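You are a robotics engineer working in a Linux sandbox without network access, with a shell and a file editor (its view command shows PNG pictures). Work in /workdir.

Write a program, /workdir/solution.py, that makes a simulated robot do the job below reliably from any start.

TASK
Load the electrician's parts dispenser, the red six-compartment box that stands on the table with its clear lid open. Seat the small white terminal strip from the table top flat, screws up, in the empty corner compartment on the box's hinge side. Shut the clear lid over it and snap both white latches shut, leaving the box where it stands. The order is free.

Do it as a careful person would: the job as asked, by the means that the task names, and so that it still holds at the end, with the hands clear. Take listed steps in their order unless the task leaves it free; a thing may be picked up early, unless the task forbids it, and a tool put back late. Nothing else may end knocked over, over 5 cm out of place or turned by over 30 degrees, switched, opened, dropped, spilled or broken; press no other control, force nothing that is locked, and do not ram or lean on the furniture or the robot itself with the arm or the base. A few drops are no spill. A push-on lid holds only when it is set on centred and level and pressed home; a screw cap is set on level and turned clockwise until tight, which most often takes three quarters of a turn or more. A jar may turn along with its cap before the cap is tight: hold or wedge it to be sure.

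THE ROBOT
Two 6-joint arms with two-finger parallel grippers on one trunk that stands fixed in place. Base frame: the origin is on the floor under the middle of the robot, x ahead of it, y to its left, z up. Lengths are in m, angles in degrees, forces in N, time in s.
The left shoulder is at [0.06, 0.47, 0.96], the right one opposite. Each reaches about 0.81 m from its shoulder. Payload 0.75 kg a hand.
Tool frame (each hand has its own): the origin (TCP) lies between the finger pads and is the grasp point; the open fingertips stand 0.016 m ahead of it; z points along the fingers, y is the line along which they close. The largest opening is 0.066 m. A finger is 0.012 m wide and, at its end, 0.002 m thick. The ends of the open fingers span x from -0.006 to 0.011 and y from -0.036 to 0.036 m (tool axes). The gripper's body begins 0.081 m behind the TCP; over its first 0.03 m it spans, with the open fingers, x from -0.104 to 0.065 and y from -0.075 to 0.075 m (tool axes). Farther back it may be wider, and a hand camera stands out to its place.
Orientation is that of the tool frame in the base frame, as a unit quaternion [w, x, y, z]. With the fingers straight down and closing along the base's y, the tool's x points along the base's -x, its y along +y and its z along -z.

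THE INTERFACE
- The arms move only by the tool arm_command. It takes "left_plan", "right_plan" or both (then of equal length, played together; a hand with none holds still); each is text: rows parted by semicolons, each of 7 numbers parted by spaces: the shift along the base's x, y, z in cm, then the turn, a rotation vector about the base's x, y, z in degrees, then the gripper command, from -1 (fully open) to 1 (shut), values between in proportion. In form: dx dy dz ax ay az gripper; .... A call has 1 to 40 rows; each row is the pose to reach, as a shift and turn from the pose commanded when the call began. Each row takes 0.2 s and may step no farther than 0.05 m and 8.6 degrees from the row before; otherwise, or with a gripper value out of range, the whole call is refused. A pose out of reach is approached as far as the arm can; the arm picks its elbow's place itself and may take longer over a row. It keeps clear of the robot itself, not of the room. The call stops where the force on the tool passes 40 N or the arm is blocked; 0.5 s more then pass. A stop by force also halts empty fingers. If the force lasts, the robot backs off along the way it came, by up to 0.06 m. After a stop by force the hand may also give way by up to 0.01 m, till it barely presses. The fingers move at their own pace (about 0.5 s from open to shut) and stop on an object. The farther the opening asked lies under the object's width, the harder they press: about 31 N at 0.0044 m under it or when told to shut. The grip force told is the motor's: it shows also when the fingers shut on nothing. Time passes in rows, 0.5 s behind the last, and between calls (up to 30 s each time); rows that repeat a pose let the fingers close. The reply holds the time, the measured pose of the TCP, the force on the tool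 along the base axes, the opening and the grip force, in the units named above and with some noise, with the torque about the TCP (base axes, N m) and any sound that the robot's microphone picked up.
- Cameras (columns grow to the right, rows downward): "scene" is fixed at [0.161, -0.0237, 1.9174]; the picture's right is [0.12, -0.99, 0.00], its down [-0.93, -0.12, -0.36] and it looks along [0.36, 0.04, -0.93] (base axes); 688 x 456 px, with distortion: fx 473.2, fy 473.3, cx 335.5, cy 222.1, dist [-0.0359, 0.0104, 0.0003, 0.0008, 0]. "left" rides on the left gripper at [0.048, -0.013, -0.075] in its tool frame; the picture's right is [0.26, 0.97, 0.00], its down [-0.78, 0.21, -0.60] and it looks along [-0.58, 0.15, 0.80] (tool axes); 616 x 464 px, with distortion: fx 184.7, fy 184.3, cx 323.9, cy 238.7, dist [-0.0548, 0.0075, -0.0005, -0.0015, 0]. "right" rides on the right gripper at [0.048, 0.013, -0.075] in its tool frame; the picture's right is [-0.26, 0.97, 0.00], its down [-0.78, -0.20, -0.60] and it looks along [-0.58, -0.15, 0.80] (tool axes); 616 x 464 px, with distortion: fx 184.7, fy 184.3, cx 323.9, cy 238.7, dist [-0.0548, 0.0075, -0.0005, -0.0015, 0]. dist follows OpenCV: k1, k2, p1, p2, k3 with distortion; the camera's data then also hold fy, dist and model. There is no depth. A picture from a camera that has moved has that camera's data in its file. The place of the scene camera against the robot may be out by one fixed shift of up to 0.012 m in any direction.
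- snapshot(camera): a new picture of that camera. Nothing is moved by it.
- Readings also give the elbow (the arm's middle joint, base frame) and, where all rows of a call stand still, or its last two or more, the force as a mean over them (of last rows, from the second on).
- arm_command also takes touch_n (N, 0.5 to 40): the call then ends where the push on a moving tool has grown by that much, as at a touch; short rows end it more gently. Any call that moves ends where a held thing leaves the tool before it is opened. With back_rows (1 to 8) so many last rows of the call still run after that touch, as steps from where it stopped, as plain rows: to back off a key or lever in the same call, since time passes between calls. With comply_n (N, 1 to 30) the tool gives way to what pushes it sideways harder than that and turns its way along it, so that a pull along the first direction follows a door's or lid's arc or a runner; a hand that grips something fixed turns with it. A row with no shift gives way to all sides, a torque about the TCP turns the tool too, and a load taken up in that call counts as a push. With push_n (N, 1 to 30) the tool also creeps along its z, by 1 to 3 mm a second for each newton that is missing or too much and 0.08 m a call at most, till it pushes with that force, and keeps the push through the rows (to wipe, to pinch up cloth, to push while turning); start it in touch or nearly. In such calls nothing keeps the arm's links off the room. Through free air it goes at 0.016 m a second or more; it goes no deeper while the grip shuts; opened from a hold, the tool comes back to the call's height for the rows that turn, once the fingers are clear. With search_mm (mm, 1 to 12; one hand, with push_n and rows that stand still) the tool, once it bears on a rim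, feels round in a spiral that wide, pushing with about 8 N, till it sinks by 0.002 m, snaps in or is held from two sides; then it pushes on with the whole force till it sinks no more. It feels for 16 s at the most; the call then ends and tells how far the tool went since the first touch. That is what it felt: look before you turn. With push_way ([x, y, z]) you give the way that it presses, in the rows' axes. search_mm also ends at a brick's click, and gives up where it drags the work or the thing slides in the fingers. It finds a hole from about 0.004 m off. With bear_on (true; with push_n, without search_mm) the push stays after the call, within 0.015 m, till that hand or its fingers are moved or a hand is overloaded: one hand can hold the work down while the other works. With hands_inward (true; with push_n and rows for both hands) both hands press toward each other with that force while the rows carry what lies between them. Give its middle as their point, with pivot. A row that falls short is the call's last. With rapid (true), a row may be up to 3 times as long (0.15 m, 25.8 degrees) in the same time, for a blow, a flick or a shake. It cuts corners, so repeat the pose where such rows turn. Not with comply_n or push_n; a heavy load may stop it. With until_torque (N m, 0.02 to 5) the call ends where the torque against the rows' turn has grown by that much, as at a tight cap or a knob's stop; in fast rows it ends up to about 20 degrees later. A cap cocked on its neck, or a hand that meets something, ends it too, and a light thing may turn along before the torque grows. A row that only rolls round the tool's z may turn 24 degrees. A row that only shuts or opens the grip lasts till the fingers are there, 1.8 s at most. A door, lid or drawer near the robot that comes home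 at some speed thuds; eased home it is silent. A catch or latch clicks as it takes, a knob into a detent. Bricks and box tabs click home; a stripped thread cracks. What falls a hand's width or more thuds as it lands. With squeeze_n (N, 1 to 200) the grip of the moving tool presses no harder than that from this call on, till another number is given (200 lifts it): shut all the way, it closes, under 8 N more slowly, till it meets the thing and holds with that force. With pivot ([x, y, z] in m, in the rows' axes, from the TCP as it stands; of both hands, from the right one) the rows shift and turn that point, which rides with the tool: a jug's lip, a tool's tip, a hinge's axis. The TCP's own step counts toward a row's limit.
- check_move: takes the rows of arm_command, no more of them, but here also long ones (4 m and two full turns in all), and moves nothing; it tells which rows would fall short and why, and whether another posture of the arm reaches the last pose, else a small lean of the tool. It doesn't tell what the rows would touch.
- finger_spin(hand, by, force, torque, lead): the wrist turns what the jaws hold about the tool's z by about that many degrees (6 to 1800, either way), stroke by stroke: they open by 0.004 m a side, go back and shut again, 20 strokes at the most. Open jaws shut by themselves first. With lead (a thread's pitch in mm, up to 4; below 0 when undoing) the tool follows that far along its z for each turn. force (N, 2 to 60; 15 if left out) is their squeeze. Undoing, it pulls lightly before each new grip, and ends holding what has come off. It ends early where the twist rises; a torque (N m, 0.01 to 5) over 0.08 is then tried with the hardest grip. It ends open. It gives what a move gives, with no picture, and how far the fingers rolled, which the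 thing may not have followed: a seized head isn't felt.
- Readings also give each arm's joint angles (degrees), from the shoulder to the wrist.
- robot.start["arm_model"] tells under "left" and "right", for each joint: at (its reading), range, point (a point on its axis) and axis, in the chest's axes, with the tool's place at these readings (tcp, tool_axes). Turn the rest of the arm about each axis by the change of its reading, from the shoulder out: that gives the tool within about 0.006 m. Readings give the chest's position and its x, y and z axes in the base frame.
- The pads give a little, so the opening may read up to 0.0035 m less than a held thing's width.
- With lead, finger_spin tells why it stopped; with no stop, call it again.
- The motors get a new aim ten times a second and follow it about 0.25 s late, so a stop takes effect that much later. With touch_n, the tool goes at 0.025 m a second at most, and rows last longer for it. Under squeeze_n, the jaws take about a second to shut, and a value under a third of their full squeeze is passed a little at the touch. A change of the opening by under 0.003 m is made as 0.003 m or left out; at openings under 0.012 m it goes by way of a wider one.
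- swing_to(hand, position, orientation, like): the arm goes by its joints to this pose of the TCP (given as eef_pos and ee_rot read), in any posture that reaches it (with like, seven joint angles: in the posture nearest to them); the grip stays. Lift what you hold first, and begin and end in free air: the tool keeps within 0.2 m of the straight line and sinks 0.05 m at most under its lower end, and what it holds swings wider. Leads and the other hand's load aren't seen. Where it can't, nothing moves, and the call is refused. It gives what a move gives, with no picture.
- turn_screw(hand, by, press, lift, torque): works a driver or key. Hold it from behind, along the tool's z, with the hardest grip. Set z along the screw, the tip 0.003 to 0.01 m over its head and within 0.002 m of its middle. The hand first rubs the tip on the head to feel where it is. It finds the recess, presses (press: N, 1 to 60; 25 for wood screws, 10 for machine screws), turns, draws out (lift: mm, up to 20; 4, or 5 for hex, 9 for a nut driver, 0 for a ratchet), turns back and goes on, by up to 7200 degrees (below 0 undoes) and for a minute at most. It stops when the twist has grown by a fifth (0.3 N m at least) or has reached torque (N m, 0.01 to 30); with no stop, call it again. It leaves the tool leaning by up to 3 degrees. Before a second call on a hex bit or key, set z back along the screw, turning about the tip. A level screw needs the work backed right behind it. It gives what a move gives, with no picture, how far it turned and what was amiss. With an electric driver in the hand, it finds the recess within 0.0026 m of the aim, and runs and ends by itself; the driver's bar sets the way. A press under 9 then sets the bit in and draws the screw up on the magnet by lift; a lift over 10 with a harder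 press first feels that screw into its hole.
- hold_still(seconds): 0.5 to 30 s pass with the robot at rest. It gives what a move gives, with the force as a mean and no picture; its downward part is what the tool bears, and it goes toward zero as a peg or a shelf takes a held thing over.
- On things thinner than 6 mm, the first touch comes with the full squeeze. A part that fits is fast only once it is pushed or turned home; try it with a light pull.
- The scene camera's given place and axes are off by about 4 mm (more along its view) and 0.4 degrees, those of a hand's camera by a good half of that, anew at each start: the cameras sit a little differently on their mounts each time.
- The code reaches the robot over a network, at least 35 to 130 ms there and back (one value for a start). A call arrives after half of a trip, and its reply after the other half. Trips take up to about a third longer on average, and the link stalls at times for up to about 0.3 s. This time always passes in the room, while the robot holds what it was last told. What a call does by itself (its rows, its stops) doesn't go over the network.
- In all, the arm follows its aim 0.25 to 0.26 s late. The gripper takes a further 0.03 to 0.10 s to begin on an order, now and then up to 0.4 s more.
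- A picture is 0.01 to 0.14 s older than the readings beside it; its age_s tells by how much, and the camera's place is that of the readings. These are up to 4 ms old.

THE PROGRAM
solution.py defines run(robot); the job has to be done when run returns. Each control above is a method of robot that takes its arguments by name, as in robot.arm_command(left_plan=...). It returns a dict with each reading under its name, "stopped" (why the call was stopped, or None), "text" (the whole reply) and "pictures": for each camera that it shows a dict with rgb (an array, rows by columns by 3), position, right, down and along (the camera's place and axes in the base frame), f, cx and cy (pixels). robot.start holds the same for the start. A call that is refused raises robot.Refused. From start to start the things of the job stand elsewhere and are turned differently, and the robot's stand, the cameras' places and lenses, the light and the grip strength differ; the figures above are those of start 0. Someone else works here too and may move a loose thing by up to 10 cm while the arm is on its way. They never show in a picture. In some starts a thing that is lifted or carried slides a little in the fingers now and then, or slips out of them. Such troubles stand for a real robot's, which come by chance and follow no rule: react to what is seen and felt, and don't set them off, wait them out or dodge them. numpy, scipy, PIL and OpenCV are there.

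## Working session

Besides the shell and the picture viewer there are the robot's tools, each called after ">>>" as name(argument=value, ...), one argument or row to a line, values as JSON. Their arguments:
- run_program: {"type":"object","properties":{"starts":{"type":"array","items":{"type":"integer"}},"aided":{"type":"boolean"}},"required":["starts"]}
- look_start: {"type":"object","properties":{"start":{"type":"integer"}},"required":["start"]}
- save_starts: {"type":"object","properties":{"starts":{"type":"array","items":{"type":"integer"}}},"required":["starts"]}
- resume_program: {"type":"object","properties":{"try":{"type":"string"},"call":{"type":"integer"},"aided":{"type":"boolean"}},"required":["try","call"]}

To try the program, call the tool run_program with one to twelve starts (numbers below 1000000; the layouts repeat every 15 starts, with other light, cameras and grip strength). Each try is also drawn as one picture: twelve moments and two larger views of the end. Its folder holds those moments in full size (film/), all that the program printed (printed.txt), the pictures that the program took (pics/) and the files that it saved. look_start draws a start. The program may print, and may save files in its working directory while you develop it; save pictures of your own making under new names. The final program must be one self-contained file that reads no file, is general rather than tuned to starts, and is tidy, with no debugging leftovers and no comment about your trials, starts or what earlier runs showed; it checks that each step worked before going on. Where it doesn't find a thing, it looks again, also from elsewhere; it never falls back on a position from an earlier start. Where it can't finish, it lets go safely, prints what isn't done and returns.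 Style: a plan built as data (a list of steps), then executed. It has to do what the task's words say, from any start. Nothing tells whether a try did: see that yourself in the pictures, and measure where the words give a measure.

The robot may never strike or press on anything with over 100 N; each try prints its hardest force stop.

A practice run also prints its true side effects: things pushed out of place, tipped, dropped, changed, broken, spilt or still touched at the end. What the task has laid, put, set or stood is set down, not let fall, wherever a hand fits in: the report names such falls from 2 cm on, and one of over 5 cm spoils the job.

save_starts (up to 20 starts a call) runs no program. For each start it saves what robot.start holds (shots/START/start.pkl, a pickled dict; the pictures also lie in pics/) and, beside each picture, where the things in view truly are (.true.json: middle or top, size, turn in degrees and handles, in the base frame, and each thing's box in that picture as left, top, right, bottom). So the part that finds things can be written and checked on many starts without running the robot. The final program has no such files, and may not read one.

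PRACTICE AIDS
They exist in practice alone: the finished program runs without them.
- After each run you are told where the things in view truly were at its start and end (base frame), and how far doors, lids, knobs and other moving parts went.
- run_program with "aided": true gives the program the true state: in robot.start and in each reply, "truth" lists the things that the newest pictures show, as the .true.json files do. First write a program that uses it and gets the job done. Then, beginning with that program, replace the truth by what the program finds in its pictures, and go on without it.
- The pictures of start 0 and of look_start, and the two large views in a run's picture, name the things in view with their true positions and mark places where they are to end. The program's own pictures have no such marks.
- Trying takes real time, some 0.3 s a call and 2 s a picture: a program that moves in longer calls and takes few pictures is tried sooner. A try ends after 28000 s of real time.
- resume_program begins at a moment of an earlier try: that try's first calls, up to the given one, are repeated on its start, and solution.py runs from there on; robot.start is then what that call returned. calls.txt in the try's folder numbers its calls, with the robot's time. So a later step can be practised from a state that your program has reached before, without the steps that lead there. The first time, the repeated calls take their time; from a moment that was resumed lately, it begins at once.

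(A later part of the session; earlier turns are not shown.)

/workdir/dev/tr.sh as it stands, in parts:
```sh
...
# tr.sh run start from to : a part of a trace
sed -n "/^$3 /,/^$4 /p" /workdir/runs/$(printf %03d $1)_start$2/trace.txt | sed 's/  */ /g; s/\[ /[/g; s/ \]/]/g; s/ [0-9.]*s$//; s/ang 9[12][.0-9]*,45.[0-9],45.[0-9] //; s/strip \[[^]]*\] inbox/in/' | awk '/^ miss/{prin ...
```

>>> run_program(
  starts=[111,113,114,115,116,117,118,119,120,121,122,123],
  aided=true,
)

```text
start 111: the program ran to its end; ended at 235 s after 166 calls; force stops 0; side effects: none; picture: runs/027_start111/film.png
truly, at the start (base frame, m): terminal strip middle [0.371, -0.033, 0.887], turned 119.0 degrees; empty corner of the wiring compartment box top [0.566, 0.059, 0.888], turned -90.0 degrees; wiring compartment box lid middle [0.62, 0.124, 0.995], turned to 91.9 degrees (shut 0.0, open 92.0); wiring compartment box left latch middle [0.448, 0.185, 0.928], turned to 45.5 degrees (shut 0.0, open 80.0); wiring compartment box right latch middle [0.449, 0.061, 0.928], turned to 45.3 degrees (shut 0.0, open 80.0); voltage pen switch middle [0.448, 0.322, 0.903], slid to 0.0 (shut 0.0, open 0.01); voltage pen middle [0.46, 0.281, 0.889], turned -74.0 degrees; cartridge fuse middle [0.498, 0.126, 0.899], turned -87.0 degrees; wiring compartment box middle [0.533, 0.124, 0.908], turned -90.0 degrees; wire connector middle [0.503, 0.055, 0.9], turned -97.0 degrees; cartridge fuse middle [0.567, 0.186, 0.892], turned -88.0 degrees; wire connector middle [0.567, 0.12, 0.893], turned -86.0 degrees
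truly, at the end (base frame, m): terminal strip middle [0.563, 0.043, 0.893], turned -33.0 degrees; empty corner of the wiring compartment box top [0.562, 0.049, 0.886], turned -89.0 degrees; wiring compartment box lid middle [0.526, 0.112, 0.929], turned to -0.0 degrees (shut 0.0, open 92.0); wiring compartment box left latch middle [0.45, 0.172, 0.929], turned to 0.0 degrees (shut 0.0, open 80.0); wiring compartment box right latch middle [0.453, 0.048, 0.924], turned to 0.0 degrees (shut 0.0, open 80.0); voltage pen switch middle [0.447, 0.323, 0.92], slid to 0.0 (shut 0.0, open 0.01); voltage pen middle [0.457, 0.284, 0.898], turned -75.0 degrees; cartridge fuse middle [0.493, 0.114, 0.893], turned -86.0 degrees; wiring compartment box middle [0.527, 0.113, 0.905], turned -89.0 degrees; wire connector middle [0.497, 0.042, 0.891], turned -96.0 degrees; cartridge fuse middle [0.562, 0.176, 0.895], turned -87.0 degrees; wire connector middle [0.562, 0.108, 0.893], turned -85.0 degrees
truly, parts that move: wiring compartment box lid turns from 0 (shut) to 92 (open) degrees: 91.9 at the start, -0 to 92 on the way, -0 at the end; wiring compartment box left latch turns from 0 (shut) to 80 (open) degrees: 45.5 at the start, -0 to 45.7 on the way, 0 at the end; wiring compartment box right latch turns from 0 (shut) to 80 (open) degrees: 45.3 at the start, -0 to 45.5 on the way, 0 at the end; voltage pen switch slides from 0 (shut) to 10 (open) mm: 0 at the start, 0 to 0 on the way, 0 at the end; cabinet lift pawl turns from 0 (shut) to 40 (open) degrees: 0 at the start, 0 to 0 on the way, 0 at the end; pipe bender lever turns from 0 (shut) to 100 (open) degrees: 0 at the start, 0 to 0 on the way, 0 at the end; cross-line laser switch slides from 0 (shut) to 24 (open) mm: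 0 at the start, 0 to 0 on the way, 0 at the end; socket parts drawer slides from 0 (shut) to 372 (open) mm: 0 at the start, 0 to 0 on the way, 0 at the end
Done: the strip is seated, the lid is shut and both latches have clicked.

start 113: the program ran to its end; ended at 224 s after 168 calls; force stops 0; side effects: none; picture: runs/027_start113/film.png
truly, at the start (base frame, m): terminal strip middle [0.554, -0.033, 0.887], turned 1.0 degrees; empty corner of the wiring compartment box top [0.566, 0.059, 0.888], turned -90.0 degrees; wiring compartment box lid middle [0.62, 0.124, 0.995], turned to 91.9 degrees (shut 0.0, open 92.0); wiring compartment box left latch middle [0.448, 0.185, 0.928], turned to 45.5 degrees (shut 0.0, open 80.0); wiring compartment box right latch middle [0.449, 0.061, 0.928], turned to 45.3 degrees (shut 0.0, open 80.0); cartridge fuse middle [0.498, 0.126, 0.899], turned -87.0 degrees; voltage pen switch middle [0.448, 0.322, 0.903], slid to 0.0 (shut 0.0, open 0.01); voltage pen middle [0.46, 0.281, 0.889], turned -74.0 degrees; wire connector middle [0.503, 0.055, 0.9], turned -97.0 degrees; wiring compartment box middle [0.533, 0.124, 0.908], turned -90.0 degrees; cartridge fuse middle [0.567, 0.186, 0.892], turned -88.0 degrees; wire connector middle [0.567, 0.12, 0.893], turned -86.0 degrees
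truly, at the end (base frame, m): terminal strip middle [0.592, 0.045, 0.892], turned -30.0 degrees; empty corner of the wiring compartment box top [0.592, 0.054, 0.885], turned -88.0 degrees; wiring compartment box lid middle [0.554, 0.116, 0.929], turned to -0.0 degrees (shut 0.0, open 92.0); wiring compartment box left latch middle [0.478, 0.175, 0.928], turned to 0.0 degrees (shut 0.0, open 80.0); wiring compartment box right latch middle [0.483, 0.051, 0.924], turned to 0.0 degrees (shut 0.0, open 80.0); voltage pen switch middle [0.443, 0.323, 0.92], slid to 0.0 (shut 0.0, open 0.01); voltage pen middle [0.457, 0.285, 0.898], turned -69.0 degrees; cartridge fuse middle [0.52, 0.116, 0.892], turned -86.0 degrees; wiring compartment box middle [0.556, 0.117, 0.905], turned -88.0 degrees; wire connector middle [0.528, 0.04, 0.891], turned -93.0 degrees; cartridge fuse middle [0.585, 0.182, 0.895], turned -84.0 degrees; wire connector middle [0.587, 0.111, 0.893], turned -83.0 degrees
truly, parts that move: wiring compartment box lid turns from 0 (shut) to 92 (open) degrees: 91.9 at the start, -0 to 92 on the way, -0 at the end; wiring compartment box left latch turns from 0 (shut) to 80 (open) degrees: 45.5 at the start, -0 to 45.8 on the way, 0 at the end; wiring compartment box right latch turns from 0 (shut) to 80 (open) degrees: 45.3 at the start, -0 to 45.4 on the way, 0 at the end; voltage pen switch slides from 0 (shut) to 10 (open) mm: 0 at the start, 0 to 0 on the way, 0 at the end; cross-line laser switch slides from 0 (shut) to 24 (open) mm: 0 at the start, 0 to 0 on the way, 0 at the end; socket parts drawer slides from 0 (shut) to 372 (open) mm: 0 at the start, 0 to 0 on the way, 0 at the end; pipe bender lever turns from 0 (shut) to 100 (open) degrees: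 0 at the start, 0 to 0 on the way, 0 at the end; cable detector switch slides from 0 (shut) to 12 (open) mm: 0 at the start, 0 to 0 on the way, 0 at the end
Done: the strip is seated, the lid is shut and both latches have clicked.

start 114: the program ran to its end; ended at 222 s after 162 calls; force stops 0; side effects: none; picture: runs/027_start114/film.png
truly, at the start (base frame, m): terminal strip middle [0.492, -0.152, 0.887], turned -125.0 degrees; empty corner of the wiring compartment box top [0.566, 0.009, 0.888], turned -90.0 degrees; wiring compartment box lid middle [0.62, 0.074, 0.995], turned to 91.9 degrees (shut 0.0, open 92.0); wiring compartment box left latch middle [0.448, 0.135, 0.928], turned to 45.5 degrees (shut 0.0, open 80.0); wiring compartment box right latch middle [0.449, 0.011, 0.928], turned to 45.3 degrees (shut 0.0, open 80.0); voltage pen switch middle [0.448, 0.272, 0.903], slid to 0.0 (shut 0.0, open 0.01); voltage pen middle [0.46, 0.231, 0.889], turned -74.0 degrees; cartridge fuse middle [0.498, 0.076, 0.899], turned -87.0 degrees; wire connector middle [0.503, 0.005, 0.9], turned -97.0 degrees; wiring compartment box middle [0.533, 0.074, 0.908], turned -90.0 degrees; cartridge fuse middle [0.567, 0.136, 0.892], turned -88.0 degrees; wire connector middle [0.567, 0.07, 0.893], turned -86.0 degrees
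truly, at the end (base frame, m): terminal strip middle [0.572, -0.003, 0.893], turned -29.0 degrees; empty corner of the wiring compartment box top [0.571, 0.004, 0.886], turned -89.0 degrees; wiring compartment box lid middle [0.534, 0.066, 0.931], turned to -0.0 degrees (shut 0.0, open 92.0); wiring compartment box left latch middle [0.459, 0.126, 0.931], turned to 0.0 degrees (shut 0.0, open 80.0); wiring compartment box right latch middle [0.462, 0.002, 0.924], turned to 0.0 degrees (shut 0.0, open 80.0); voltage pen switch middle [0.446, 0.274, 0.908], slid to 0.0 (shut 0.0, open 0.01); voltage pen middle [0.458, 0.233, 0.892], turned -74.0 degrees; cartridge fuse middle [0.503, 0.069, 0.894], turned -84.0 degrees; wiring compartment box middle [0.535, 0.067, 0.906], turned -89.0 degrees; wire connector middle [0.507, -0.005, 0.891], turned -94.0 degrees; cartridge fuse middle [0.57, 0.131, 0.898], turned -85.0 degrees; wire connector middle [0.572, 0.063, 0.895], turned -84.0 degrees
truly, parts that move: wiring compartment box lid turns from 0 (shut) to 92 (open) degrees: 91.9 at the start, -0 to 92 on the way, -0 at the end; wiring compartment box left latch turns from 0 (shut) to 80 (open) degrees: 45.5 at the start, -0 to 45.7 on the way, 0 at the end; wiring compartment box right latch turns from 0 (shut) to 80 (open) degrees: 45.3 at the start, -0 to 45.4 on the way, 0 at the end; voltage pen switch slides from 0 (shut) to 10 (open) mm: 0 at the start, 0 to 0 on the way, 0 at the end; pipe bender lever turns from 0 (shut) to 100 (open) degrees: 0 at the start, 0 to 0 on the way, 0 at the end; cross-line laser switch slides from 0 (shut) to 24 (open) mm: 0 at the start, 0 to 0 on the way, 0 at the end; socket parts drawer slides from 0 (shut) to 372 (open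) mm: 0 at the start, 0 to 0 on the way, 0 at the end; last length of the pipe in the bender turns from 0 (shut) to 30 (open) degrees: 0 at the start, 0 to 0 on the way, 0 at the end
Done: the strip is seated, the lid is shut and both latches have clicked.

start 115: the program ran to its end; ended at 229 s after 166 calls; force stops 0; side effects: none; picture: runs/027_start115/film.png
truly, at the start (base frame, m): terminal strip middle [0.602, -0.081, 0.887], turned -162.0 degrees; empty corner of the wiring compartment box top [0.566, 0.009, 0.888], turned -90.0 degrees; wiring compartment box lid middle [0.62, 0.074, 0.995], turned to 91.9 degrees (shut 0.0, open 92.0); wiring compartment box left latch middle [0.448, 0.135, 0.928], turned to 45.5 degrees (shut 0.0, open 80.0); wiring compartment box right latch middle [0.449, 0.011, 0.928], turned to 45.3 degrees (shut 0.0, open 80.0); voltage pen switch middle [0.448, 0.272, 0.903], slid to 0.0 (shut 0.0, open 0.01); voltage pen middle [0.46, 0.231, 0.889], turned -74.0 degrees; cartridge fuse middle [0.498, 0.076, 0.899], turned -87.0 degrees; wire connector middle [0.503, 0.005, 0.9], turned -97.0 degrees; wiring compartment box middle [0.533, 0.074, 0.908], turned -90.0 degrees; cartridge fuse middle [0.567, 0.136, 0.892], turned -88.0 degrees; wire connector middle [0.567, 0.07, 0.893], turned -86.0 degrees
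truly, at the end (base frame, m): terminal strip middle [0.573, -0.005, 0.893], turned 152.0 degrees; empty corner of the wiring compartment box top [0.571, 0.002, 0.886], turned -88.0 degrees; wiring compartment box lid middle [0.533, 0.063, 0.931], turned to -0.0 degrees (shut 0.0, open 92.0); wiring compartment box left latch middle [0.457, 0.123, 0.931], turned to 0.0 degrees (shut 0.0, open 80.0); wiring compartment box right latch middle [0.462, -0.001, 0.924], turned to 0.0 degrees (shut 0.0, open 80.0); voltage pen switch middle [0.447, 0.274, 0.908], slid to 0.0 (shut 0.0, open 0.01); voltage pen middle [0.458, 0.233, 0.892], turned -75.0 degrees; cartridge fuse middle [0.5, 0.066, 0.894], turned -87.0 degrees; wiring compartment box middle [0.535, 0.065, 0.906], turned -88.0 degrees; wire connector middle [0.508, -0.006, 0.891], turned -95.0 degrees; cartridge fuse middle [0.569, 0.129, 0.897], turned -85.0 degrees
truly, parts that move: wiring compartment box lid turns from 0 (shut) to 92 (open) degrees: 91.9 at the start, -0 to 92 on the way, -0 at the end; wiring compartment box left latch turns from 0 (shut) to 80 (open) degrees: 45.5 at the start, -0 to 45.7 on the way, 0 at the end; wiring compartment box right latch turns from 0 (shut) to 80 (open) degrees: 45.3 at the start, -0 to 45.4 on the way, 0 at the end; voltage pen switch slides from 0 (shut) to 10 (open) mm: 0 at the start, 0 to 0 on the way, 0 at the end; pipe bender lever turns from 0 (shut) to 100 (open) degrees: 0 at the start, 0 to 0 on the way, 0 at the end; cross-line laser switch slides from 0 (shut) to 24 (open) mm: 0 at the start, 0 to 0 on the way, 0 at the end; socket parts drawer slides from 0 (shut) to 372 (open) mm: 0 at the start, 0 to 0 on the way, 0 at the end; last length of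 the pipe in the bender turns from 0 (shut) to 30 (open) degrees: 0 at the start, 0 to 0 on the way, 0 at the end
Done: the strip is seated, the lid is shut and both latches have clicked.

start 116: the program ran to its end; ended at 277 s after 195 calls; force stops 0; side effects: none; picture: runs/027_start116/film.png
truly, at the start (base frame, m): terminal strip middle [0.498, -0.091, 0.887], turned 152.0 degrees; empty corner of the wiring compartment box top [0.566, 0.059, 0.888], turned -90.0 degrees; wiring compartment box lid middle [0.62, 0.124, 0.995], turned to 91.9 degrees (shut 0.0, open 92.0); wiring compartment box left latch middle [0.448, 0.185, 0.928], turned to 45.5 degrees (shut 0.0, open 80.0); wiring compartment box right latch middle [0.449, 0.061, 0.928], turned to 45.3 degrees (shut 0.0, open 80.0); voltage pen switch middle [0.448, 0.322, 0.903], slid to 0.0 (shut 0.0, open 0.01); voltage pen middle [0.46, 0.281, 0.889], turned -74.0 degrees; cartridge fuse middle [0.498, 0.126, 0.899], turned -87.0 degrees; wire connector middle [0.503, 0.055, 0.9], turned -97.0 degrees; wiring compartment box middle [0.533, 0.124, 0.908], turned -90.0 degrees; cartridge fuse middle [0.567, 0.186, 0.892], turned -88.0 degrees; wire connector middle [0.567, 0.12, 0.893], turned -86.0 degrees
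truly, at the end (base frame, m): terminal strip middle [0.578, 0.046, 0.893], turned 154.0 degrees; empty corner of the wiring compartment box top [0.576, 0.056, 0.886], turned -88.0 degrees; wiring compartment box lid middle [0.539, 0.118, 0.931], turned to -0.0 degrees (shut 0.0, open 92.0); wiring compartment box left latch middle [0.462, 0.177, 0.931], turned to 0.0 degrees (shut 0.0, open 80.0); wiring compartment box right latch middle [0.467, 0.053, 0.924], turned to 0.0 degrees (shut 0.0, open 80.0); voltage pen switch middle [0.446, 0.328, 0.908], slid to 0.0 (shut 0.0, open 0.01); voltage pen middle [0.457, 0.287, 0.892], turned -75.0 degrees; cartridge fuse middle [0.503, 0.121, 0.894], turned -85.0 degrees; wiring compartment box middle [0.54, 0.119, 0.906], turned -88.0 degrees; wire connector middle [0.51, 0.045, 0.891], turned -89.0 degrees; cartridge fuse middle [0.571, 0.182, 0.897], turned -85.0 degrees; wire connector middle [0.573, 0.114, 0.895], turned -81.0 degrees
truly, parts that move: wiring compartment box lid turns from 0 (shut) to 92 (open) degrees: 91.9 at the start, -0 to 92 on the way, -0 at the end; wiring compartment box left latch turns from 0 (shut) to 80 (open) degrees: 45.5 at the start, -0 to 45.7 on the way, 0 at the end; wiring compartment box right latch turns from 0 (shut) to 80 (open) degrees: 45.3 at the start, -0 to 45.4 on the way, 0 at the end; voltage pen switch slides from 0 (shut) to 10 (open) mm: 0 at the start, 0 to 0 on the way, 0 at the end; pipe bender lever turns from 0 (shut) to 100 (open) degrees: 0 at the start, 0 to 0 on the way, 0 at the end; cross-line laser switch slides from 0 (shut) to 24 (open) mm: 0 at the start, 0 to 0 on the way, 0 at the end; socket parts drawer slides from 0 (shut) to 372 (open) mm: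 0 at the start, 0 to 0 on the way, 0 at the end; last length of the pipe in the bender turns from 0 (shut) to 30 (open) degrees: 0 at the start, 0 to 0 on the way, 0 at the end
Could not lay the strip ready: the strip has moved.
Done: the strip is seated, the lid is shut and both latches have clicked.

start 117: the program ran to its end; ended at 261 s after 200 calls; force stops 0; side effects: wire connector tipped; terminal strip on the floor; wiring box on the floor; cartridge fuse on the floor; wire connector on the floor; wiring box was pushed out of place; picture: runs/027_start117/film.png
truly, at the start (base frame, m): terminal strip middle [0.425, 0.014, 0.887], turned 173.0 degrees; empty corner of the wiring compartment box top [0.616, 0.109, 0.888], turned -90.0 degrees; wiring compartment box lid middle [0.67, 0.174, 0.995], turned to 91.9 degrees (shut 0.0, open 92.0); wiring compartment box left latch middle [0.498, 0.235, 0.928], turned to 45.5 degrees (shut 0.0, open 80.0); wiring compartment box right latch middle [0.499, 0.111, 0.928], turned to 45.3 degrees (shut 0.0, open 80.0); voltage pen switch middle [0.498, 0.372, 0.903], slid to 0.0 (shut 0.0, open 0.01); voltage pen middle [0.51, 0.331, 0.889], turned -74.0 degrees; cartridge fuse middle [0.548, 0.176, 0.899], turned -87.0 degrees; wiring compartment box middle [0.583, 0.174, 0.908], turned -90.0 degrees; wire connector middle [0.553, 0.105, 0.9], turned -97.0 degrees; cartridge fuse middle [0.617, 0.236, 0.892], turned -88.0 degrees
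truly, at the end (base frame, m): terminal strip middle [-0.025, 0.24, 0.007], turned 121.0 degrees; empty corner of the wiring compartment box top [0.384, 0.249, 0.004], turned -54.0 degrees; wiring compartment box lid middle [0.317, 0.28, 0.045], turned to -0.0 degrees (shut 0.0, open 92.0); wiring compartment box left latch middle [0.21, 0.279, 0.029], turned to 55.3 degrees (shut 0.0, open 80.0); wiring compartment box right latch middle [0.289, 0.183, 0.039], turned to 21.3 degrees (shut 0.0, open 80.0); voltage pen switch middle [0.512, 0.372, 0.903], slid to 0.0 (shut 0.0, open 0.01); voltage pen middle [0.514, 0.329, 0.889], turned -88.0 degrees
truly, parts that move: wiring compartment box lid turns from 0 (shut) to 92 (open) degrees: 91.9 at the start, -0 to 92 on the way, -0 at the end; wiring compartment box left latch turns from 0 (shut) to 80 (open) degrees: 45.5 at the start, 45.5 to 55.3 on the way, 55.3 at the end; wiring compartment box right latch turns from 0 (shut) to 80 (open) degrees: 45.3 at the start, 19.2 to 45.4 on the way, 21.3 at the end; voltage pen switch slides from 0 (shut) to 10 (open) mm: 0 at the start, 0 to 0 on the way, 0 at the end; socket parts drawer slides from 0 (shut) to 372 (open) mm: 0 at the start, 0 to 0 on the way, 0 at the end
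Could not seat the strip: the box is not where it was.
Could not find the box: the box was not found.
Could not find the box: the box was not found.
Could not find the box: the box was not found.
Could not find the box: the box was not found.
Could not find the box: the box was not found.
Not done: find the box, look into the empty corner, find the strip, lay the strip ready, pick up the strip, carry the strip, seat the strip, look over the box, shut the lid, snap the right latch, snap the left latch, take the hands away.

start 118: the program ran to its end; ended at 231 s after 164 calls; force stops 0; side effects: none; picture: runs/027_start118/film.png
truly, at the start (base frame, m): terminal strip middle [0.569, -0.049, 0.887], turned 56.0 degrees; empty corner of the wiring compartment box top [0.566, 0.059, 0.888], turned -90.0 degrees; wiring compartment box lid middle [0.62, 0.124, 0.995], turned to 91.9 degrees (shut 0.0, open 92.0); wiring compartment box left latch middle [0.448, 0.185, 0.928], turned to 45.5 degrees (shut 0.0, open 80.0); wiring compartment box right latch middle [0.449, 0.061, 0.928], turned to 45.3 degrees (shut 0.0, open 80.0); voltage pen switch middle [0.448, 0.322, 0.903], slid to 0.0 (shut 0.0, open 0.01); voltage pen middle [0.46, 0.281, 0.889], turned -74.0 degrees; cartridge fuse middle [0.498, 0.126, 0.899], turned -87.0 degrees; wiring compartment box middle [0.533, 0.124, 0.908], turned -90.0 degrees; wire connector middle [0.503, 0.055, 0.9], turned -97.0 degrees; cartridge fuse middle [0.567, 0.186, 0.892], turned -88.0 degrees; wire connector middle [0.567, 0.12, 0.893], turned -86.0 degrees
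truly, at the end (base frame, m): terminal strip middle [0.569, 0.05, 0.893], turned -30.0 degrees; empty corner of the wiring compartment box top [0.569, 0.059, 0.886], turned -89.0 degrees; wiring compartment box lid middle [0.533, 0.121, 0.931], turned to -0.0 degrees (shut 0.0, open 92.0); wiring compartment box left latch middle [0.458, 0.182, 0.931], turned to 0.0 degrees (shut 0.0, open 80.0); wiring compartment box right latch middle [0.46, 0.059, 0.924], turned to 0.0 degrees (shut 0.0, open 80.0); voltage pen switch middle [0.446, 0.326, 0.908], slid to 0.0 (shut 0.0, open 0.01); voltage pen middle [0.457, 0.285, 0.892], turned -75.0 degrees; cartridge fuse middle [0.499, 0.124, 0.894], turned -86.0 degrees; wiring compartment box middle [0.534, 0.123, 0.907], turned -89.0 degrees; wire connector middle [0.504, 0.049, 0.891], turned -92.0 degrees; cartridge fuse middle [0.568, 0.186, 0.898], turned -87.0 degrees; wire connector middle [0.568, 0.118, 0.895], turned -86.0 degrees
truly, parts that move: wiring compartment box lid turns from 0 (shut) to 92 (open) degrees: 91.9 at the start, -0 to 92 on the way, -0 at the end; wiring compartment box left latch turns from 0 (shut) to 80 (open) degrees: 45.5 at the start, -0 to 45.7 on the way, 0 at the end; wiring compartment box right latch turns from 0 (shut) to 80 (open) degrees: 45.3 at the start, -0 to 45.4 on the way, 0 at the end; voltage pen switch slides from 0 (shut) to 10 (open) mm: 0 at the start, 0 to 0 on the way, 0 at the end; pipe bender lever turns from 0 (shut) to 100 (open) degrees: 0 at the start, 0 to 0 on the way, 0 at the end; cross-line laser switch slides from 0 (shut) to 24 (open) mm: 0 at the start, 0 to 0 on the way, 0 at the end; socket parts drawer slides from 0 (shut) to 372 (open) mm: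 0 at the start, 0 to 0 on the way, 0 at the end; cable detector switch slides from 0 (shut) to 12 (open) mm: 0 at the start, 0 to 0 on the way, 0 at the end
Done: the strip is seated, the lid is shut and both latches have clicked.

start 119: the program ran to its end; ended at 291 s after 163 calls; force stops 0; side effects: none; picture: runs/027_start119/film.png
truly, at the start (base frame, m): terminal strip middle [0.556, 0.063, 0.887], turned -113.0 degrees; empty corner of the wiring compartment box top [0.566, 0.159, 0.888], turned -90.0 degrees; wiring compartment box lid middle [0.62, 0.224, 0.995], turned to 91.9 degrees (shut 0.0, open 92.0); wiring compartment box left latch middle [0.448, 0.285, 0.928], turned to 45.5 degrees (shut 0.0, open 80.0); wiring compartment box right latch middle [0.449, 0.161, 0.928], turned to 45.3 degrees (shut 0.0, open 80.0); voltage pen switch middle [0.448, 0.422, 0.903], slid to 0.0 (shut 0.0, open 0.01); voltage pen middle [0.46, 0.381, 0.889], turned -74.0 degrees; cartridge fuse middle [0.498, 0.226, 0.899], turned -87.0 degrees; wiring compartment box middle [0.533, 0.224, 0.908], turned -90.0 degrees; wire connector middle [0.503, 0.155, 0.9], turned -97.0 degrees; cartridge fuse middle [0.567, 0.286, 0.892], turned -88.0 degrees; wire connector middle [0.567, 0.22, 0.893], turned -86.0 degrees; cabinet lift pawl middle [0.665, -0.723, 1.086], turned to 0.0 degrees (shut 0.0, open 40.0)
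truly, at the end (base frame, m): terminal strip middle [0.437, 0.132, 0.887], turned -75.0 degrees; empty corner of the wiring compartment box top [0.566, 0.159, 0.888], turned -90.0 degrees; wiring compartment box lid middle [0.62, 0.224, 0.995], turned to 91.9 degrees (shut 0.0, open 92.0); wiring compartment box left latch middle [0.448, 0.285, 0.928], turned to 45.5 degrees (shut 0.0, open 80.0); wiring compartment box right latch middle [0.449, 0.161, 0.928], turned to 45.3 degrees (shut 0.0, open 80.0); voltage pen switch middle [0.448, 0.422, 0.903], slid to 0.0 (shut 0.0, open 0.01); voltage pen middle [0.46, 0.381, 0.889], turned -74.0 degrees; cartridge fuse middle [0.498, 0.226, 0.899], turned -87.0 degrees; wiring compartment box middle [0.533, 0.224, 0.908], turned -90.0 degrees; wire connector middle [0.503, 0.155, 0.9], turned -97.0 degrees; cartridge fuse middle [0.567, 0.286, 0.892], turned -88.0 degrees; wire connector middle [0.567, 0.22, 0.893], turned -86.0 degrees
truly, parts that move: wiring compartment box lid turns from 0 (shut) to 92 (open) degrees: 91.9 at the start, 91.9 to 91.9 on the way, 91.9 at the end; wiring compartment box left latch turns from 0 (shut) to 80 (open) degrees: 45.5 at the start, 45.5 to 45.5 on the way, 45.5 at the end; wiring compartment box right latch turns from 0 (shut) to 80 (open) degrees: 45.3 at the start, 45.3 to 45.3 on the way, 45.3 at the end; voltage pen switch slides from 0 (shut) to 10 (open) mm: 0 at the start, 0 to 0 on the way, 0 at the end; cabinet lift pawl turns from 0 (shut) to 40 (open) degrees: 0 at the start, 0 to 0 on the way, 0 at the end; cross-line laser switch slides from 0 (shut) to 24 (open) mm: 0 at the start, 0 to 0 on the way, 0 at the end; socket parts drawer slides from 0 (shut) to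 372 (open) mm: 0 at the start, 0 to 0 on the way, 0 at the end; cable detector switch slides from 0 (shut) to 12 (open) mm: 0 at the start, 0 to 0 on the way, 0 at the end
Could not pick up the strip: the strip has moved.
Could not lay the strip ready: no way was found to take the strip to the box.
Could not lay the strip ready: no way was found to take the strip to the box.
Could not lay the strip ready: no way was found to take the strip to the box.
Could not lay the strip ready: no way was found to take the strip to the box.
Could not lay the strip ready: no way was found to take the strip to the box.
Not done: lay the strip ready, pick up the strip, carry the strip, seat the strip, look over the box, shut the lid, snap the right latch, snap the left latch, take the hands away.

start 120: the program ran to its end; ended at 213 s after 160 calls; force stops 0; side effects: none; picture: runs/027_start120/film.png
truly, at the start (base frame, m): terminal strip middle [0.432, -0.13, 0.887], turned -64.0 degrees; empty corner of the wiring compartment box top [0.616, 0.059, 0.888], turned -90.0 degrees; wiring compartment box lid middle [0.67, 0.124, 0.995], turned to 91.9 degrees (shut 0.0, open 92.0); wiring compartment box left latch middle [0.498, 0.185, 0.928], turned to 45.5 degrees (shut 0.0, open 80.0); wiring compartment box right latch middle [0.499, 0.061, 0.928], turned to 45.3 degrees (shut 0.0, open 80.0); cartridge fuse middle [0.548, 0.126, 0.899], turned -87.0 degrees; wire connector middle [0.553, 0.055, 0.9], turned -97.0 degrees; voltage pen switch middle [0.498, 0.322, 0.903], slid to 0.0 (shut 0.0, open 0.01); voltage pen middle [0.51, 0.281, 0.889], turned -74.0 degrees; wiring compartment box middle [0.583, 0.124, 0.908], turned -90.0 degrees
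truly, at the end (base frame, m): terminal strip middle [0.624, 0.056, 0.893], turned -34.0 degrees; empty corner of the wiring compartment box top [0.624, 0.063, 0.886], turned -89.0 degrees; wiring compartment box lid middle [0.588, 0.125, 0.931], turned to -0.0 degrees (shut 0.0, open 92.0); wiring compartment box left latch middle [0.513, 0.186, 0.932], turned to 0.0 degrees (shut 0.0, open 80.0); wiring compartment box right latch middle [0.515, 0.062, 0.924], turned to 0.0 degrees (shut 0.0, open 80.0); voltage pen switch middle [0.495, 0.325, 0.908], slid to 0.0 (shut 0.0, open 0.01); voltage pen middle [0.507, 0.285, 0.892], turned -73.0 degrees; cartridge fuse middle [0.556, 0.127, 0.894], turned -86.0 degrees; wire connector middle [0.567, 0.051, 0.891], turned -87.0 degrees; wiring compartment box middle [0.59, 0.126, 0.907], turned -89.0 degrees
truly, parts that move: wiring compartment box lid turns from 0 (shut) to 92 (open) degrees: 91.9 at the start, -0 to 92 on the way, -0 at the end; wiring compartment box left latch turns from 0 (shut) to 80 (open) degrees: 45.5 at the start, -0 to 45.7 on the way, 0 at the end; wiring compartment box right latch turns from 0 (shut) to 80 (open) degrees: 45.3 at the start, -0 to 45.4 on the way, 0 at the end; voltage pen switch slides from 0 (shut) to 10 (open) mm: 0 at the start, 0 to 0 on the way, 0 at the end; cross-line laser switch slides from 0 (shut) to 24 (open) mm: 0 at the start, 0 to 0 on the way, 0 at the end; socket parts drawer slides from 0 (shut) to 372 (open) mm: 0 at the start, 0 to 0 on the way, 0 at the end; pipe bender lever turns from 0 (shut) to 100 (open) degrees: 0 at the start, 0 to 0 on the way, 0 at the end; last length of the pipe in the bender turns from 0 (shut) to 30 (open) degrees: 0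 at the start, 0 to 0 on the way, 0 at the end
Done: the strip is seated, the lid is shut and both latches have clicked.

start 121: the program ran to its end; ended at 249 s after 189 calls; force stops 0; side effects: none; picture: runs/027_start121/film.png
truly, at the start (base frame, m): terminal strip middle [0.451, -0.051, 0.887], turned -106.0 degrees; empty corner of the wiring compartment box top [0.616, 0.109, 0.888], turned -90.0 degrees; wiring compartment box lid middle [0.67, 0.174, 0.995], turned to 91.9 degrees (shut 0.0, open 92.0); wiring compartment box left latch middle [0.498, 0.235, 0.928], turned to 45.5 degrees (shut 0.0, open 80.0); wiring compartment box right latch middle [0.499, 0.111, 0.928], turned to 45.3 degrees (shut 0.0, open 80.0); voltage pen switch middle [0.498, 0.372, 0.903], slid to 0.0 (shut 0.0, open 0.01); voltage pen middle [0.51, 0.331, 0.889], turned -74.0 degrees; cartridge fuse middle [0.548, 0.176, 0.899], turned -87.0 degrees; wire connector middle [0.553, 0.105, 0.9], turned -97.0 degrees; wiring compartment box middle [0.583, 0.174, 0.908], turned -90.0 degrees
truly, at the end (base frame, m): terminal strip middle [0.625, 0.095, 0.893], turned -37.0 degrees; empty corner of the wiring compartment box top [0.624, 0.101, 0.886], turned -87.0 degrees; wiring compartment box lid middle [0.586, 0.162, 0.929], turned to -0.0 degrees (shut 0.0, open 92.0); wiring compartment box left latch middle [0.509, 0.221, 0.929], turned to 0.0 degrees (shut 0.0, open 80.0); wiring compartment box right latch middle [0.515, 0.097, 0.924], turned to 0.0 degrees (shut 0.0, open 80.0); voltage pen switch middle [0.497, 0.372, 0.92], slid to 0.0 (shut 0.0, open 0.01); voltage pen middle [0.508, 0.333, 0.898], turned -74.0 degrees;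 cartridge fuse middle [0.553, 0.164, 0.893], turned -85.0 degrees
truly, parts that move: wiring compartment box lid turns from 0 (shut) to 92 (open) degrees: 91.9 at the start, -0 to 92 on the way, -0 at the end; wiring compartment box left latch turns from 0 (shut) to 80 (open) degrees: 45.5 at the start, -0 to 45.7 on the way, 0 at the end; wiring compartment box right latch turns from 0 (shut) to 80 (open) degrees: 45.3 at the start, -0 to 45.4 on the way, 0 at the end; voltage pen switch slides from 0 (shut) to 10 (open) mm: 0 at the start, 0 to 0 on the way, 0 at the end; socket parts drawer slides from 0 (shut) to 372 (open) mm: 0 at the start, 0 to 0 on the way, 0 at the end; cross-line laser switch slides from 0 (shut) to 24 (open) mm: 0 at the start, 0 to 0 on the way, 0 at the end; pipe bender lever turns from 0 (shut) to 100 (open) degrees: 0 at the start, 0 to 0 on the way, 0 at the end; last length of the pipe in the bender turns from 0 (shut) to 30 (open) degrees: 0 at the start, 0 to 0 on the way, 0 at the end
Could not lay the strip ready: the strip has moved.
Done: the strip is seated, the lid is shut and both latches have clicked.

start 122: the program ran to its end; ended at 347 s after 255 calls; force stops 0; side effects: none; picture: runs/027_start122/film.png
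truly, at the start (base frame, m): terminal strip middle [0.457, -0.187, 0.887], turned -127.0 degrees; empty corner of the wiring compartment box top [0.566, 0.009, 0.888], turned -90.0 degrees; wiring compartment box lid middle [0.62, 0.074, 0.995], turned to 91.9 degrees (shut 0.0, open 92.0); wiring compartment box left latch middle [0.448, 0.135, 0.928], turned to 45.5 degrees (shut 0.0, open 80.0); wiring compartment box right latch middle [0.449, 0.011, 0.928], turned to 45.3 degrees (shut 0.0, open 80.0); pipe bender lever middle [0.532, 0.542, 0.945], turned to 0.0 degrees (shut 0.0, open 100.0); voltage pen switch middle [0.448, 0.272, 0.903], slid to 0.0 (shut 0.0, open 0.01); last length of the pipe in the bender middle [0.58, 0.524, 0.92], turned to 0.0 degrees (shut 0.0, open 30.0); voltage pen middle [0.46, 0.231, 0.889], turned -74.0 degrees; fourth length of the pipe in the bender middle [0.58, 0.608, 0.92], turned to 0.0 degrees (shut 0.0, open 23.0); pipe bender roller middle [0.556, 0.66, 0.92], turned to 0.0 degrees (shut 0.0, open 360.0); third length of the pipe in the bender middle [0.58, 0.631, 0.92], turned to 0.0 degrees (shut 0.0, open 23.0); second length of the pipe in the bender middle [0.58, 0.655, 0.92], turned to 0.0 degrees (shut 0.0, open 23.0)
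truly, at the end (base frame, m): terminal strip middle [0.584, -0.009, 0.891], turned 150.0 degrees; empty corner of the wiring compartment box top [0.583, -0.001, 0.884], turned -88.0 degrees; wiring compartment box lid middle [0.546, 0.063, 0.925], turned to -0.0 degrees (shut 0.0, open 92.0); wiring compartment box left latch middle [0.47, 0.123, 0.922], turned to 0.0 degrees (shut 0.0, open 80.0); wiring compartment box right latch middle [0.474, -0.001, 0.922], turned to 0.0 degrees (shut 0.0, open 80.0); pipe bender lever middle [0.532, 0.542, 0.945], turned to 0.0 degrees (shut 0.0, open 100.0); voltage pen switch middle [0.44, 0.278, 0.903], slid to 0.0 (shut 0.0, open 0.01); last length of the pipe in the bender middle [0.58, 0.524, 0.92], turned to 0.0 degrees (shut 0.0, open 30.0); voltage pen middle [0.454, 0.237, 0.889], turned -72.0 degrees
truly, parts that move: wiring compartment box lid turns from 0 (shut) to 92 (open) degrees: 91.9 at the start, -0 to 92 on the way, -0 at the end; wiring compartment box left latch turns from 0 (shut) to 80 (open) degrees: 45.5 at the start, -0 to 45.7 on the way, 0 at the end; wiring compartment box right latch turns from 0 (shut) to 80 (open) degrees: 45.3 at the start, -0 to 45.4 on the way, 0 at the end; pipe bender lever turns from 0 (shut) to 100 (open) degrees: 0 at the start, 0 to 0 on the way, 0 at the end; voltage pen switch slides from 0 (shut) to 10 (open) mm: 0 at the start, 0 to 0 on the way, 0 at the end; last length of the pipe in the bender turns from 0 (shut) to 30 (open) degrees: 0 at the start, 0 to 0 on the way, 0 at the end; fourth length of the pipe in the bender turns from 0 (shut) to 23 (open) degrees: 0 at the start, 0 to 0 on the way, 0 at the end; pipe bender roller turns from 0 (shut) to 360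 (open) degrees: 0 at the start, 0 to 0 on the way, 0 at the end
Could not pick up the strip: the strip has moved.
Could not snap the left latch: the latch has not taken.
Done: the strip is seated, the lid is shut and both latches have clicked.

start 123: the program ran to its end; ended at 224 s after 166 calls; force stops 0; side effects: none; picture: runs/027_start123/film.png
truly, at the start (base frame, m): terminal strip middle [0.555, -0.071, 0.887], turned 39.0 degrees; empty corner of the wiring compartment box top [0.566, 0.009, 0.888], turned -90.0 degrees; wiring compartment box lid middle [0.62, 0.074, 0.995], turned to 91.9 degrees (shut 0.0, open 92.0); wiring compartment box left latch middle [0.448, 0.135, 0.928], turned to 45.5 degrees (shut 0.0, open 80.0); wiring compartment box right latch middle [0.449, 0.011, 0.928], turned to 45.3 degrees (shut 0.0, open 80.0); voltage pen switch middle [0.448, 0.272, 0.903], slid to 0.0 (shut 0.0, open 0.01); voltage pen middle [0.46, 0.231, 0.889], turned -74.0 degrees; cartridge fuse middle [0.498, 0.076, 0.899], turned -87.0 degrees; wire connector middle [0.503, 0.005, 0.9], turned -97.0 degrees; wiring compartment box middle [0.533, 0.074, 0.908], turned -90.0 degrees; cartridge fuse middle [0.567, 0.136, 0.892], turned -88.0 degrees; wire connector middle [0.567, 0.07, 0.893], turned -86.0 degrees
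truly, at the end (base frame, m): terminal strip middle [0.564, -0.006, 0.893], turned -32.0 degrees; empty corner of the wiring compartment box top [0.562, 0.001, 0.886], turned -89.0 degrees; wiring compartment box lid middle [0.526, 0.063, 0.931], turned to -0.0 degrees (shut 0.0, open 92.0); wiring compartment box left latch middle [0.451, 0.124, 0.931], turned to 0.0 degrees (shut 0.0, open 80.0); wiring compartment box right latch middle [0.453, 0.0, 0.924], turned to 0.0 degrees (shut 0.0, open 80.0); voltage pen switch middle [0.45, 0.275, 0.908], slid to 0.0 (shut 0.0, open 0.01); voltage pen middle [0.459, 0.234, 0.892], turned -77.0 degrees; cartridge fuse middle [0.493, 0.067, 0.894], turned -87.0 degrees; wiring compartment box middle [0.527, 0.064, 0.906], turned -89.0 degrees; wire connector middle [0.498, -0.005, 0.891], turned -96.0 degrees; cartridge fuse middle [0.563, 0.128, 0.898], turned -87.0 degrees; wire connector middle [0.562, 0.061, 0.895], turned -86.0 degrees
truly, parts that move: wiring compartment box lid turns from 0 (shut) to 92 (open) degrees: 91.9 at the start, -0 to 92 on the way, -0 at the end; wiring compartment box left latch turns from 0 (shut) to 80 (open) degrees: 45.5 at the start, -0 to 45.7 on the way, 0 at the end; wiring compartment box right latch turns from 0 (shut) to 80 (open) degrees: 45.3 at the start, -0 to 45.4 on the way, 0 at the end; voltage pen switch slides from 0 (shut) to 10 (open) mm: 0 at the start, 0 to 0 on the way, 0 at the end; pipe bender lever turns from 0 (shut) to 100 (open) degrees: 0 at the start, 0 to 0 on the way, 0 at the end; cross-line laser switch slides from 0 (shut) to 24 (open) mm: 0 at the start, 0 to 0 on the way, 0 at the end; socket parts drawer slides from 0 (shut) to 372 (open) mm: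 0 at the start, 0 to 0 on the way, 0 at the end; last length of the pipe in the bender turns from 0 (shut) to 30 (open) degrees: 0 at the start, 0 to 0 on the way, 0 at the end
Done: the strip is seated, the lid is shut and both latches have clicked.
```

```bash
cd /workdir; grep -B62 -m1 "Could not seat" runs/027_start117/trace.txt | sed 's/  */ /g; s/\[ /[/g; s/ [0-9.]*s$//; s/ang 9[12][.0-9]*,45.[0-9],45.[0-9] //; s/strip \[[^]]*\] inbox/in/; s/np.int64//' | awk '/^ miss/{printf "%s", $0; next} {printf "\n%s", $0}' | cut -c1-250
```

```text
 miss [-1.7 -1.1 -0.3 -0. 0. -0.1] q [46. 44. 47. 11. 67. 157.]
 track_box None
 track_strip (([0.5,-0.6,-1.1,0.6,0.8,-0.]),(12),'inbox',([-113.1,-190.7,-53.1]))
49 pick_strip>take>follow l 78.5 [0.471 -0.0159 0.9219] w 0.0398 0.1 Fz -4.3  miss [-0.3 -0.3 -0.6 -0.4 0.3 0.2] q [46. 49. 43. 12. 68. 157.]
 track_box None
 track_strip (([0.6,0.7,0.5,0.1,-1.3,0.1]),(12),'inbox',([-112.5,-190.1,-52.5]))
51 pick_strip>take>follow l 80.3 [0.4757 -0.0241 0.8994] w 0.0398 0.1 Fz -0.8  miss [1.1 0.3 -0.7 0.2 -0.2 0.2] q [47. 51. 42. 10. 65. 158.]
 track_box None
 track_strip (([0.4,-0.,0.2,0.5,0.8,-0.1]),(12),'inbox',([-112.2,-190.,-52.3]))
53 pick_strip>take>grip l 82.7 [0.478 -0.0256 0.9004] w 0.0169 33.9 Fz 0.2 | box [0.586 0.173 0.929] [0. 5.9 0. ] in [-108. -190. -52.] y112.0 t1
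54 carry_strip>follow l 83.8 [0.4713 -0.0105 0.9313] w 0.0169 33.0 Fz 3.1 | box [0.586 0.173 0.929] [0. 5.9 0. ] in [-118. -175. -22.] y112.0 t1 miss [-1.4 2. -1.1 0.3 0.3 -0.3] q [47. 46. 45. 9. 67. 157.]
 track_strip (([1.5,1.5,0.5,0.1,-0.3,1.6]),(12),'inbox',([-122.1,-169.1,-27.3]))
56 carry_strip>follow l 85.6 [0.4604 0.0175 1.0028] w 0.0169 32.5 Fz 0.2 | box [0.586 0.173 0.929] [0. 5.9 0. ] in [-137. -147. 48.] y112.0 t1 miss [-0.5 0.5 -1.6 0.1 0.2 -0.1] q [46. 38. 48. 9. 73. 157.]
 track_strip (([0.,0.,-0.1,0.2,0.2,-0.]),(12),'inbox',([-141.4,-142.6,43.1]))
58 carry_strip>follow l 88.9 [0.6044 0.1322 1.0046] w 0.0169 32.6 Fz -5.0 | box [0.586 0.173 0.929] [0. 5.9 0. ] in [3. -38. 63.] y143.0 t13 miss [-1.3 -1.5 0.2 -0.4 0.2 -0.2] q [28. 37. 53. 13. 56. 169.]
 track_strip (([0.,0.1,0.3,1.1,-1.4,0.2]),(12),'inbox',([1.8,-39.9,65.1]))
 track_box (([-0.9,-1.2,1.4,0.8,0.2,-0.3]),([89,26]),([-0.8,7.9,1.7]))
61 seat_strip>follow l 91.5 [0.6187 0.1158 0.9753] w 0.0169 32.6 Fz -6.7 | box [0.586 0.173 0.929] [0. 5.9 0. ] in [19. -54. 35.] y143.0 t12 miss [-0.3 2. -0.3 0.2 0.1 0.4] q [30. 44. 45. 11. 58. 171.]
 track_box (([0.4,0.6,-0.7,-0.6,-0.5,0.2]),([96,13]),([-1.4,7.4,1.9]))
 track_strip (([0.,0.,0.1,-0.2,-0.1,-0.]),(12),'inbox',([20.1,-55.2,36.9]))
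63 seat_strip>lower_into_cell>follow l 93.5 [0.6279 0.1069 0.9612] w 0.0169 32.8 Fz -4.8 | box [0.586 0.173 0.929] [0. 5.9 0. ] in [31. -63. 23.] y142.0 t13 miss [1.3 -0.6 0.2 0.1 -0.3 0. ] q [30. 47. 42. 11. 57. 171.]
 track_box (([-0.1,-0.8,0.3,-0.1,-0.,-0.]),([97,14]),([-1.6,7.4,1.9]))
 track_strip (([0.,0.,0.,0.2,-0.1,-0.]),(12),'inbox',([31.4,-63.5,23.6]))
65 seat_strip>lower_into_cell>follow l 95.2 [0.6332 0.1006 0.9529] w 0.0169 33.0 Fz -5.8 | box [0.586 0.173 0.929] [0. 5.9 0. ] in [37. -69. 14.] y142.0 t13 miss [2. -1.1 1.1 -0.2 -0.6 -0.2] q [30. 50. 39. 11. 57. 171.]
 track_box (([0.3,0.9,-0.,0.1,-0.,-0.1]),([80,17]),([-1.4,7.3,1.8]))
 track_strip (([0.,0.,0.,0.1,-0.1,-0.]),(12),'inbox',([37.2,-70.2,15.4]))
67 seat_strip>lower_into_cell>lower>follow l 96.8 [0.6288 0.1033 0.9407] w 0.0169 32.8 Fz 4.6 | box [0.586 0.173 0.929] [0. 5.9 0. ] in [34. -66. 2.] y142.0 t11 miss [-1.8 1.3 -2.7 0.4 0.2 -0.2] q [30. 50. 39. 11. 58. 171.]
68 seat_strip>lower_into_cell>lower>follow l 97.7 [0.6299 0.1021 0.9392] w 0.0169 32.7 Fz -4.1 | box [0.586 0.173 0.929] [0. 5.9 0. ] in [35. -67. 1.] y142.0 t11 miss [-0.2 0.2 -0.3 0.2 0. -0.3] q [30. 51. 39. 11. 58. 170.]
69 seat_strip>lower_into_cell>lower>follow l 98.5 [0.6316 0.101 0.9399] w 0.0169 33.2 Fz 3.5 | box [0.586 0.173 0.929] [0. 5.9 0. ] in [36. -69. 2.] y142.0 t12 miss [2. -0.7 4.5 -0.6 -0.7 0.2] q [30. 51. 39. 11. 57. 171.]
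70 seat_strip>lower_into_cell>lower>follow l 99.3 [0.6302 0.1015 0.9349] w 0.0169 33.1 Fz 2.5 | box [0.586 0.173 0.929] [0. 5.9 0. ] in [36. -68. -3.] y142.0 t11 miss [1. -0.1 3.5 -0.2 -0.3 0.3] q [30. 51. 39. 11. 58. 171.]
 track_box (([0.1,0.4,0.5,0.,0.2,0.]),([69,12]),([-1.4,7.5,1.8]))
 track_strip (([-0.,0.,-0.1,0.7,-0.2,-0.1]),(12),'inbox',([35.8,-68.8,-2.6]))
72 seat_strip>lower_into_cell>lower>follow l 101.0 [0.6263 0.1026 0.9209] w 0.0169 32.8 Fz -2.8 | box [0.586 0.173 0.929] [0. 5.9 0. ] in [33. -67. -17.] y142.0 t9 miss [-2.5 0.9 -5.8 0.4 1.1 0. ] q [30. 52. 38. 11. 59. 171.]
73 seat_strip>lower_into_cell>lower>follow l 101.7 [0.6274 0.1022 0.9142] w 0.0169 32.9 Fz -2.6 | box [0.586 0.173 0.929] [0. 5.9 0. ] in [35. -67. -24.] y142.0 t9 miss [-0.5 0.8 -4.5 0.3 0.6 0.1] q [30. 53. 38. 10. 59. 171.]
74 seat_strip>lower_into_cell>lower>follow l 102.5 [0.6282 0.1005 0.9139] w 0.0169 32.7 Fz 1.9 | box [0.586 0.174 0.928] [-0. 5.5 0.5] in [34. -70. -24.] y142.0 t9 miss [1.3 -0.7 3.2 -0.1 -0.2 -0.2] q [30. 53. 39. 11. 58. 171.]
75 seat_strip>lower_into_cell>lower>follow l 103.2 [0.6278 0.1 0.9141] w 0.0169 33.1 Fz 3.3 | box [0.586 0.174 0.928] [-0. 5.5 0.5] in [34. -70. -24.] y142.0 t9 miss [1.4 -1.1 7.3 -0.5 -0.5 -0.3] q [30. 52. 40. 11. 57. 170.]
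76 seat_strip>lower_into_cell>lower>follow l 104.0 [0.6281 0.0997 0.9136] w 0.0169 32.7 Fz 3.8 | box [0.585 0.172 0.928] [1.4 3.7 0.5] in [35. -70. -23.] y142.0 t10 miss [2.3 -1.3 10.8 -0.7 -0.7 0.2] q [30. 52. 41. 11. 56. 171.]
 track_box (([-0.6,-0.9,-0.1,1.5,-1.8,0.1]),([67,9]),([0.1,5.7,2.]))
 track_strip (([0.,0.,0.1,-1.5,2.6,-0.6]),(11),'inbox',([35.7,-69.8,-22.9]))
78 seat_strip>release>follow l 105.5 [0.6279 0.0997 0.9136] w 0.0169 33.3 Fz 2.7  miss [-1.4 0.9 -0.4 0.1 0.2 -0.1] q [30. 52. 41. 11. 56. 171.]
79 seat_strip>release>grip l 107.0 [0.6279 0.0988 0.9138] w 0.0233 0.0 Fz 2.3 | box [0.578 0.17 0.928] [0.7 4.7 5.1] in [37. -70. -30.] y146.0 t4
80 seat_strip>withdraw>follow l 109.4 [0.6008 0.1261 0.9656] w 0.0232 0.0 Fz -2.6 | box [0.551 0.196 0.982] [1.1 5.7 5.1] in [36. -70. -29.] y147.0 t6 miss [-0.8 -0.6 -6.8 0.3 0.8 0.3] q [30. 40. 53. 11. 56. 170.]
 track_box None
>>>> Could not seat the strip: the box is not where it was.
```

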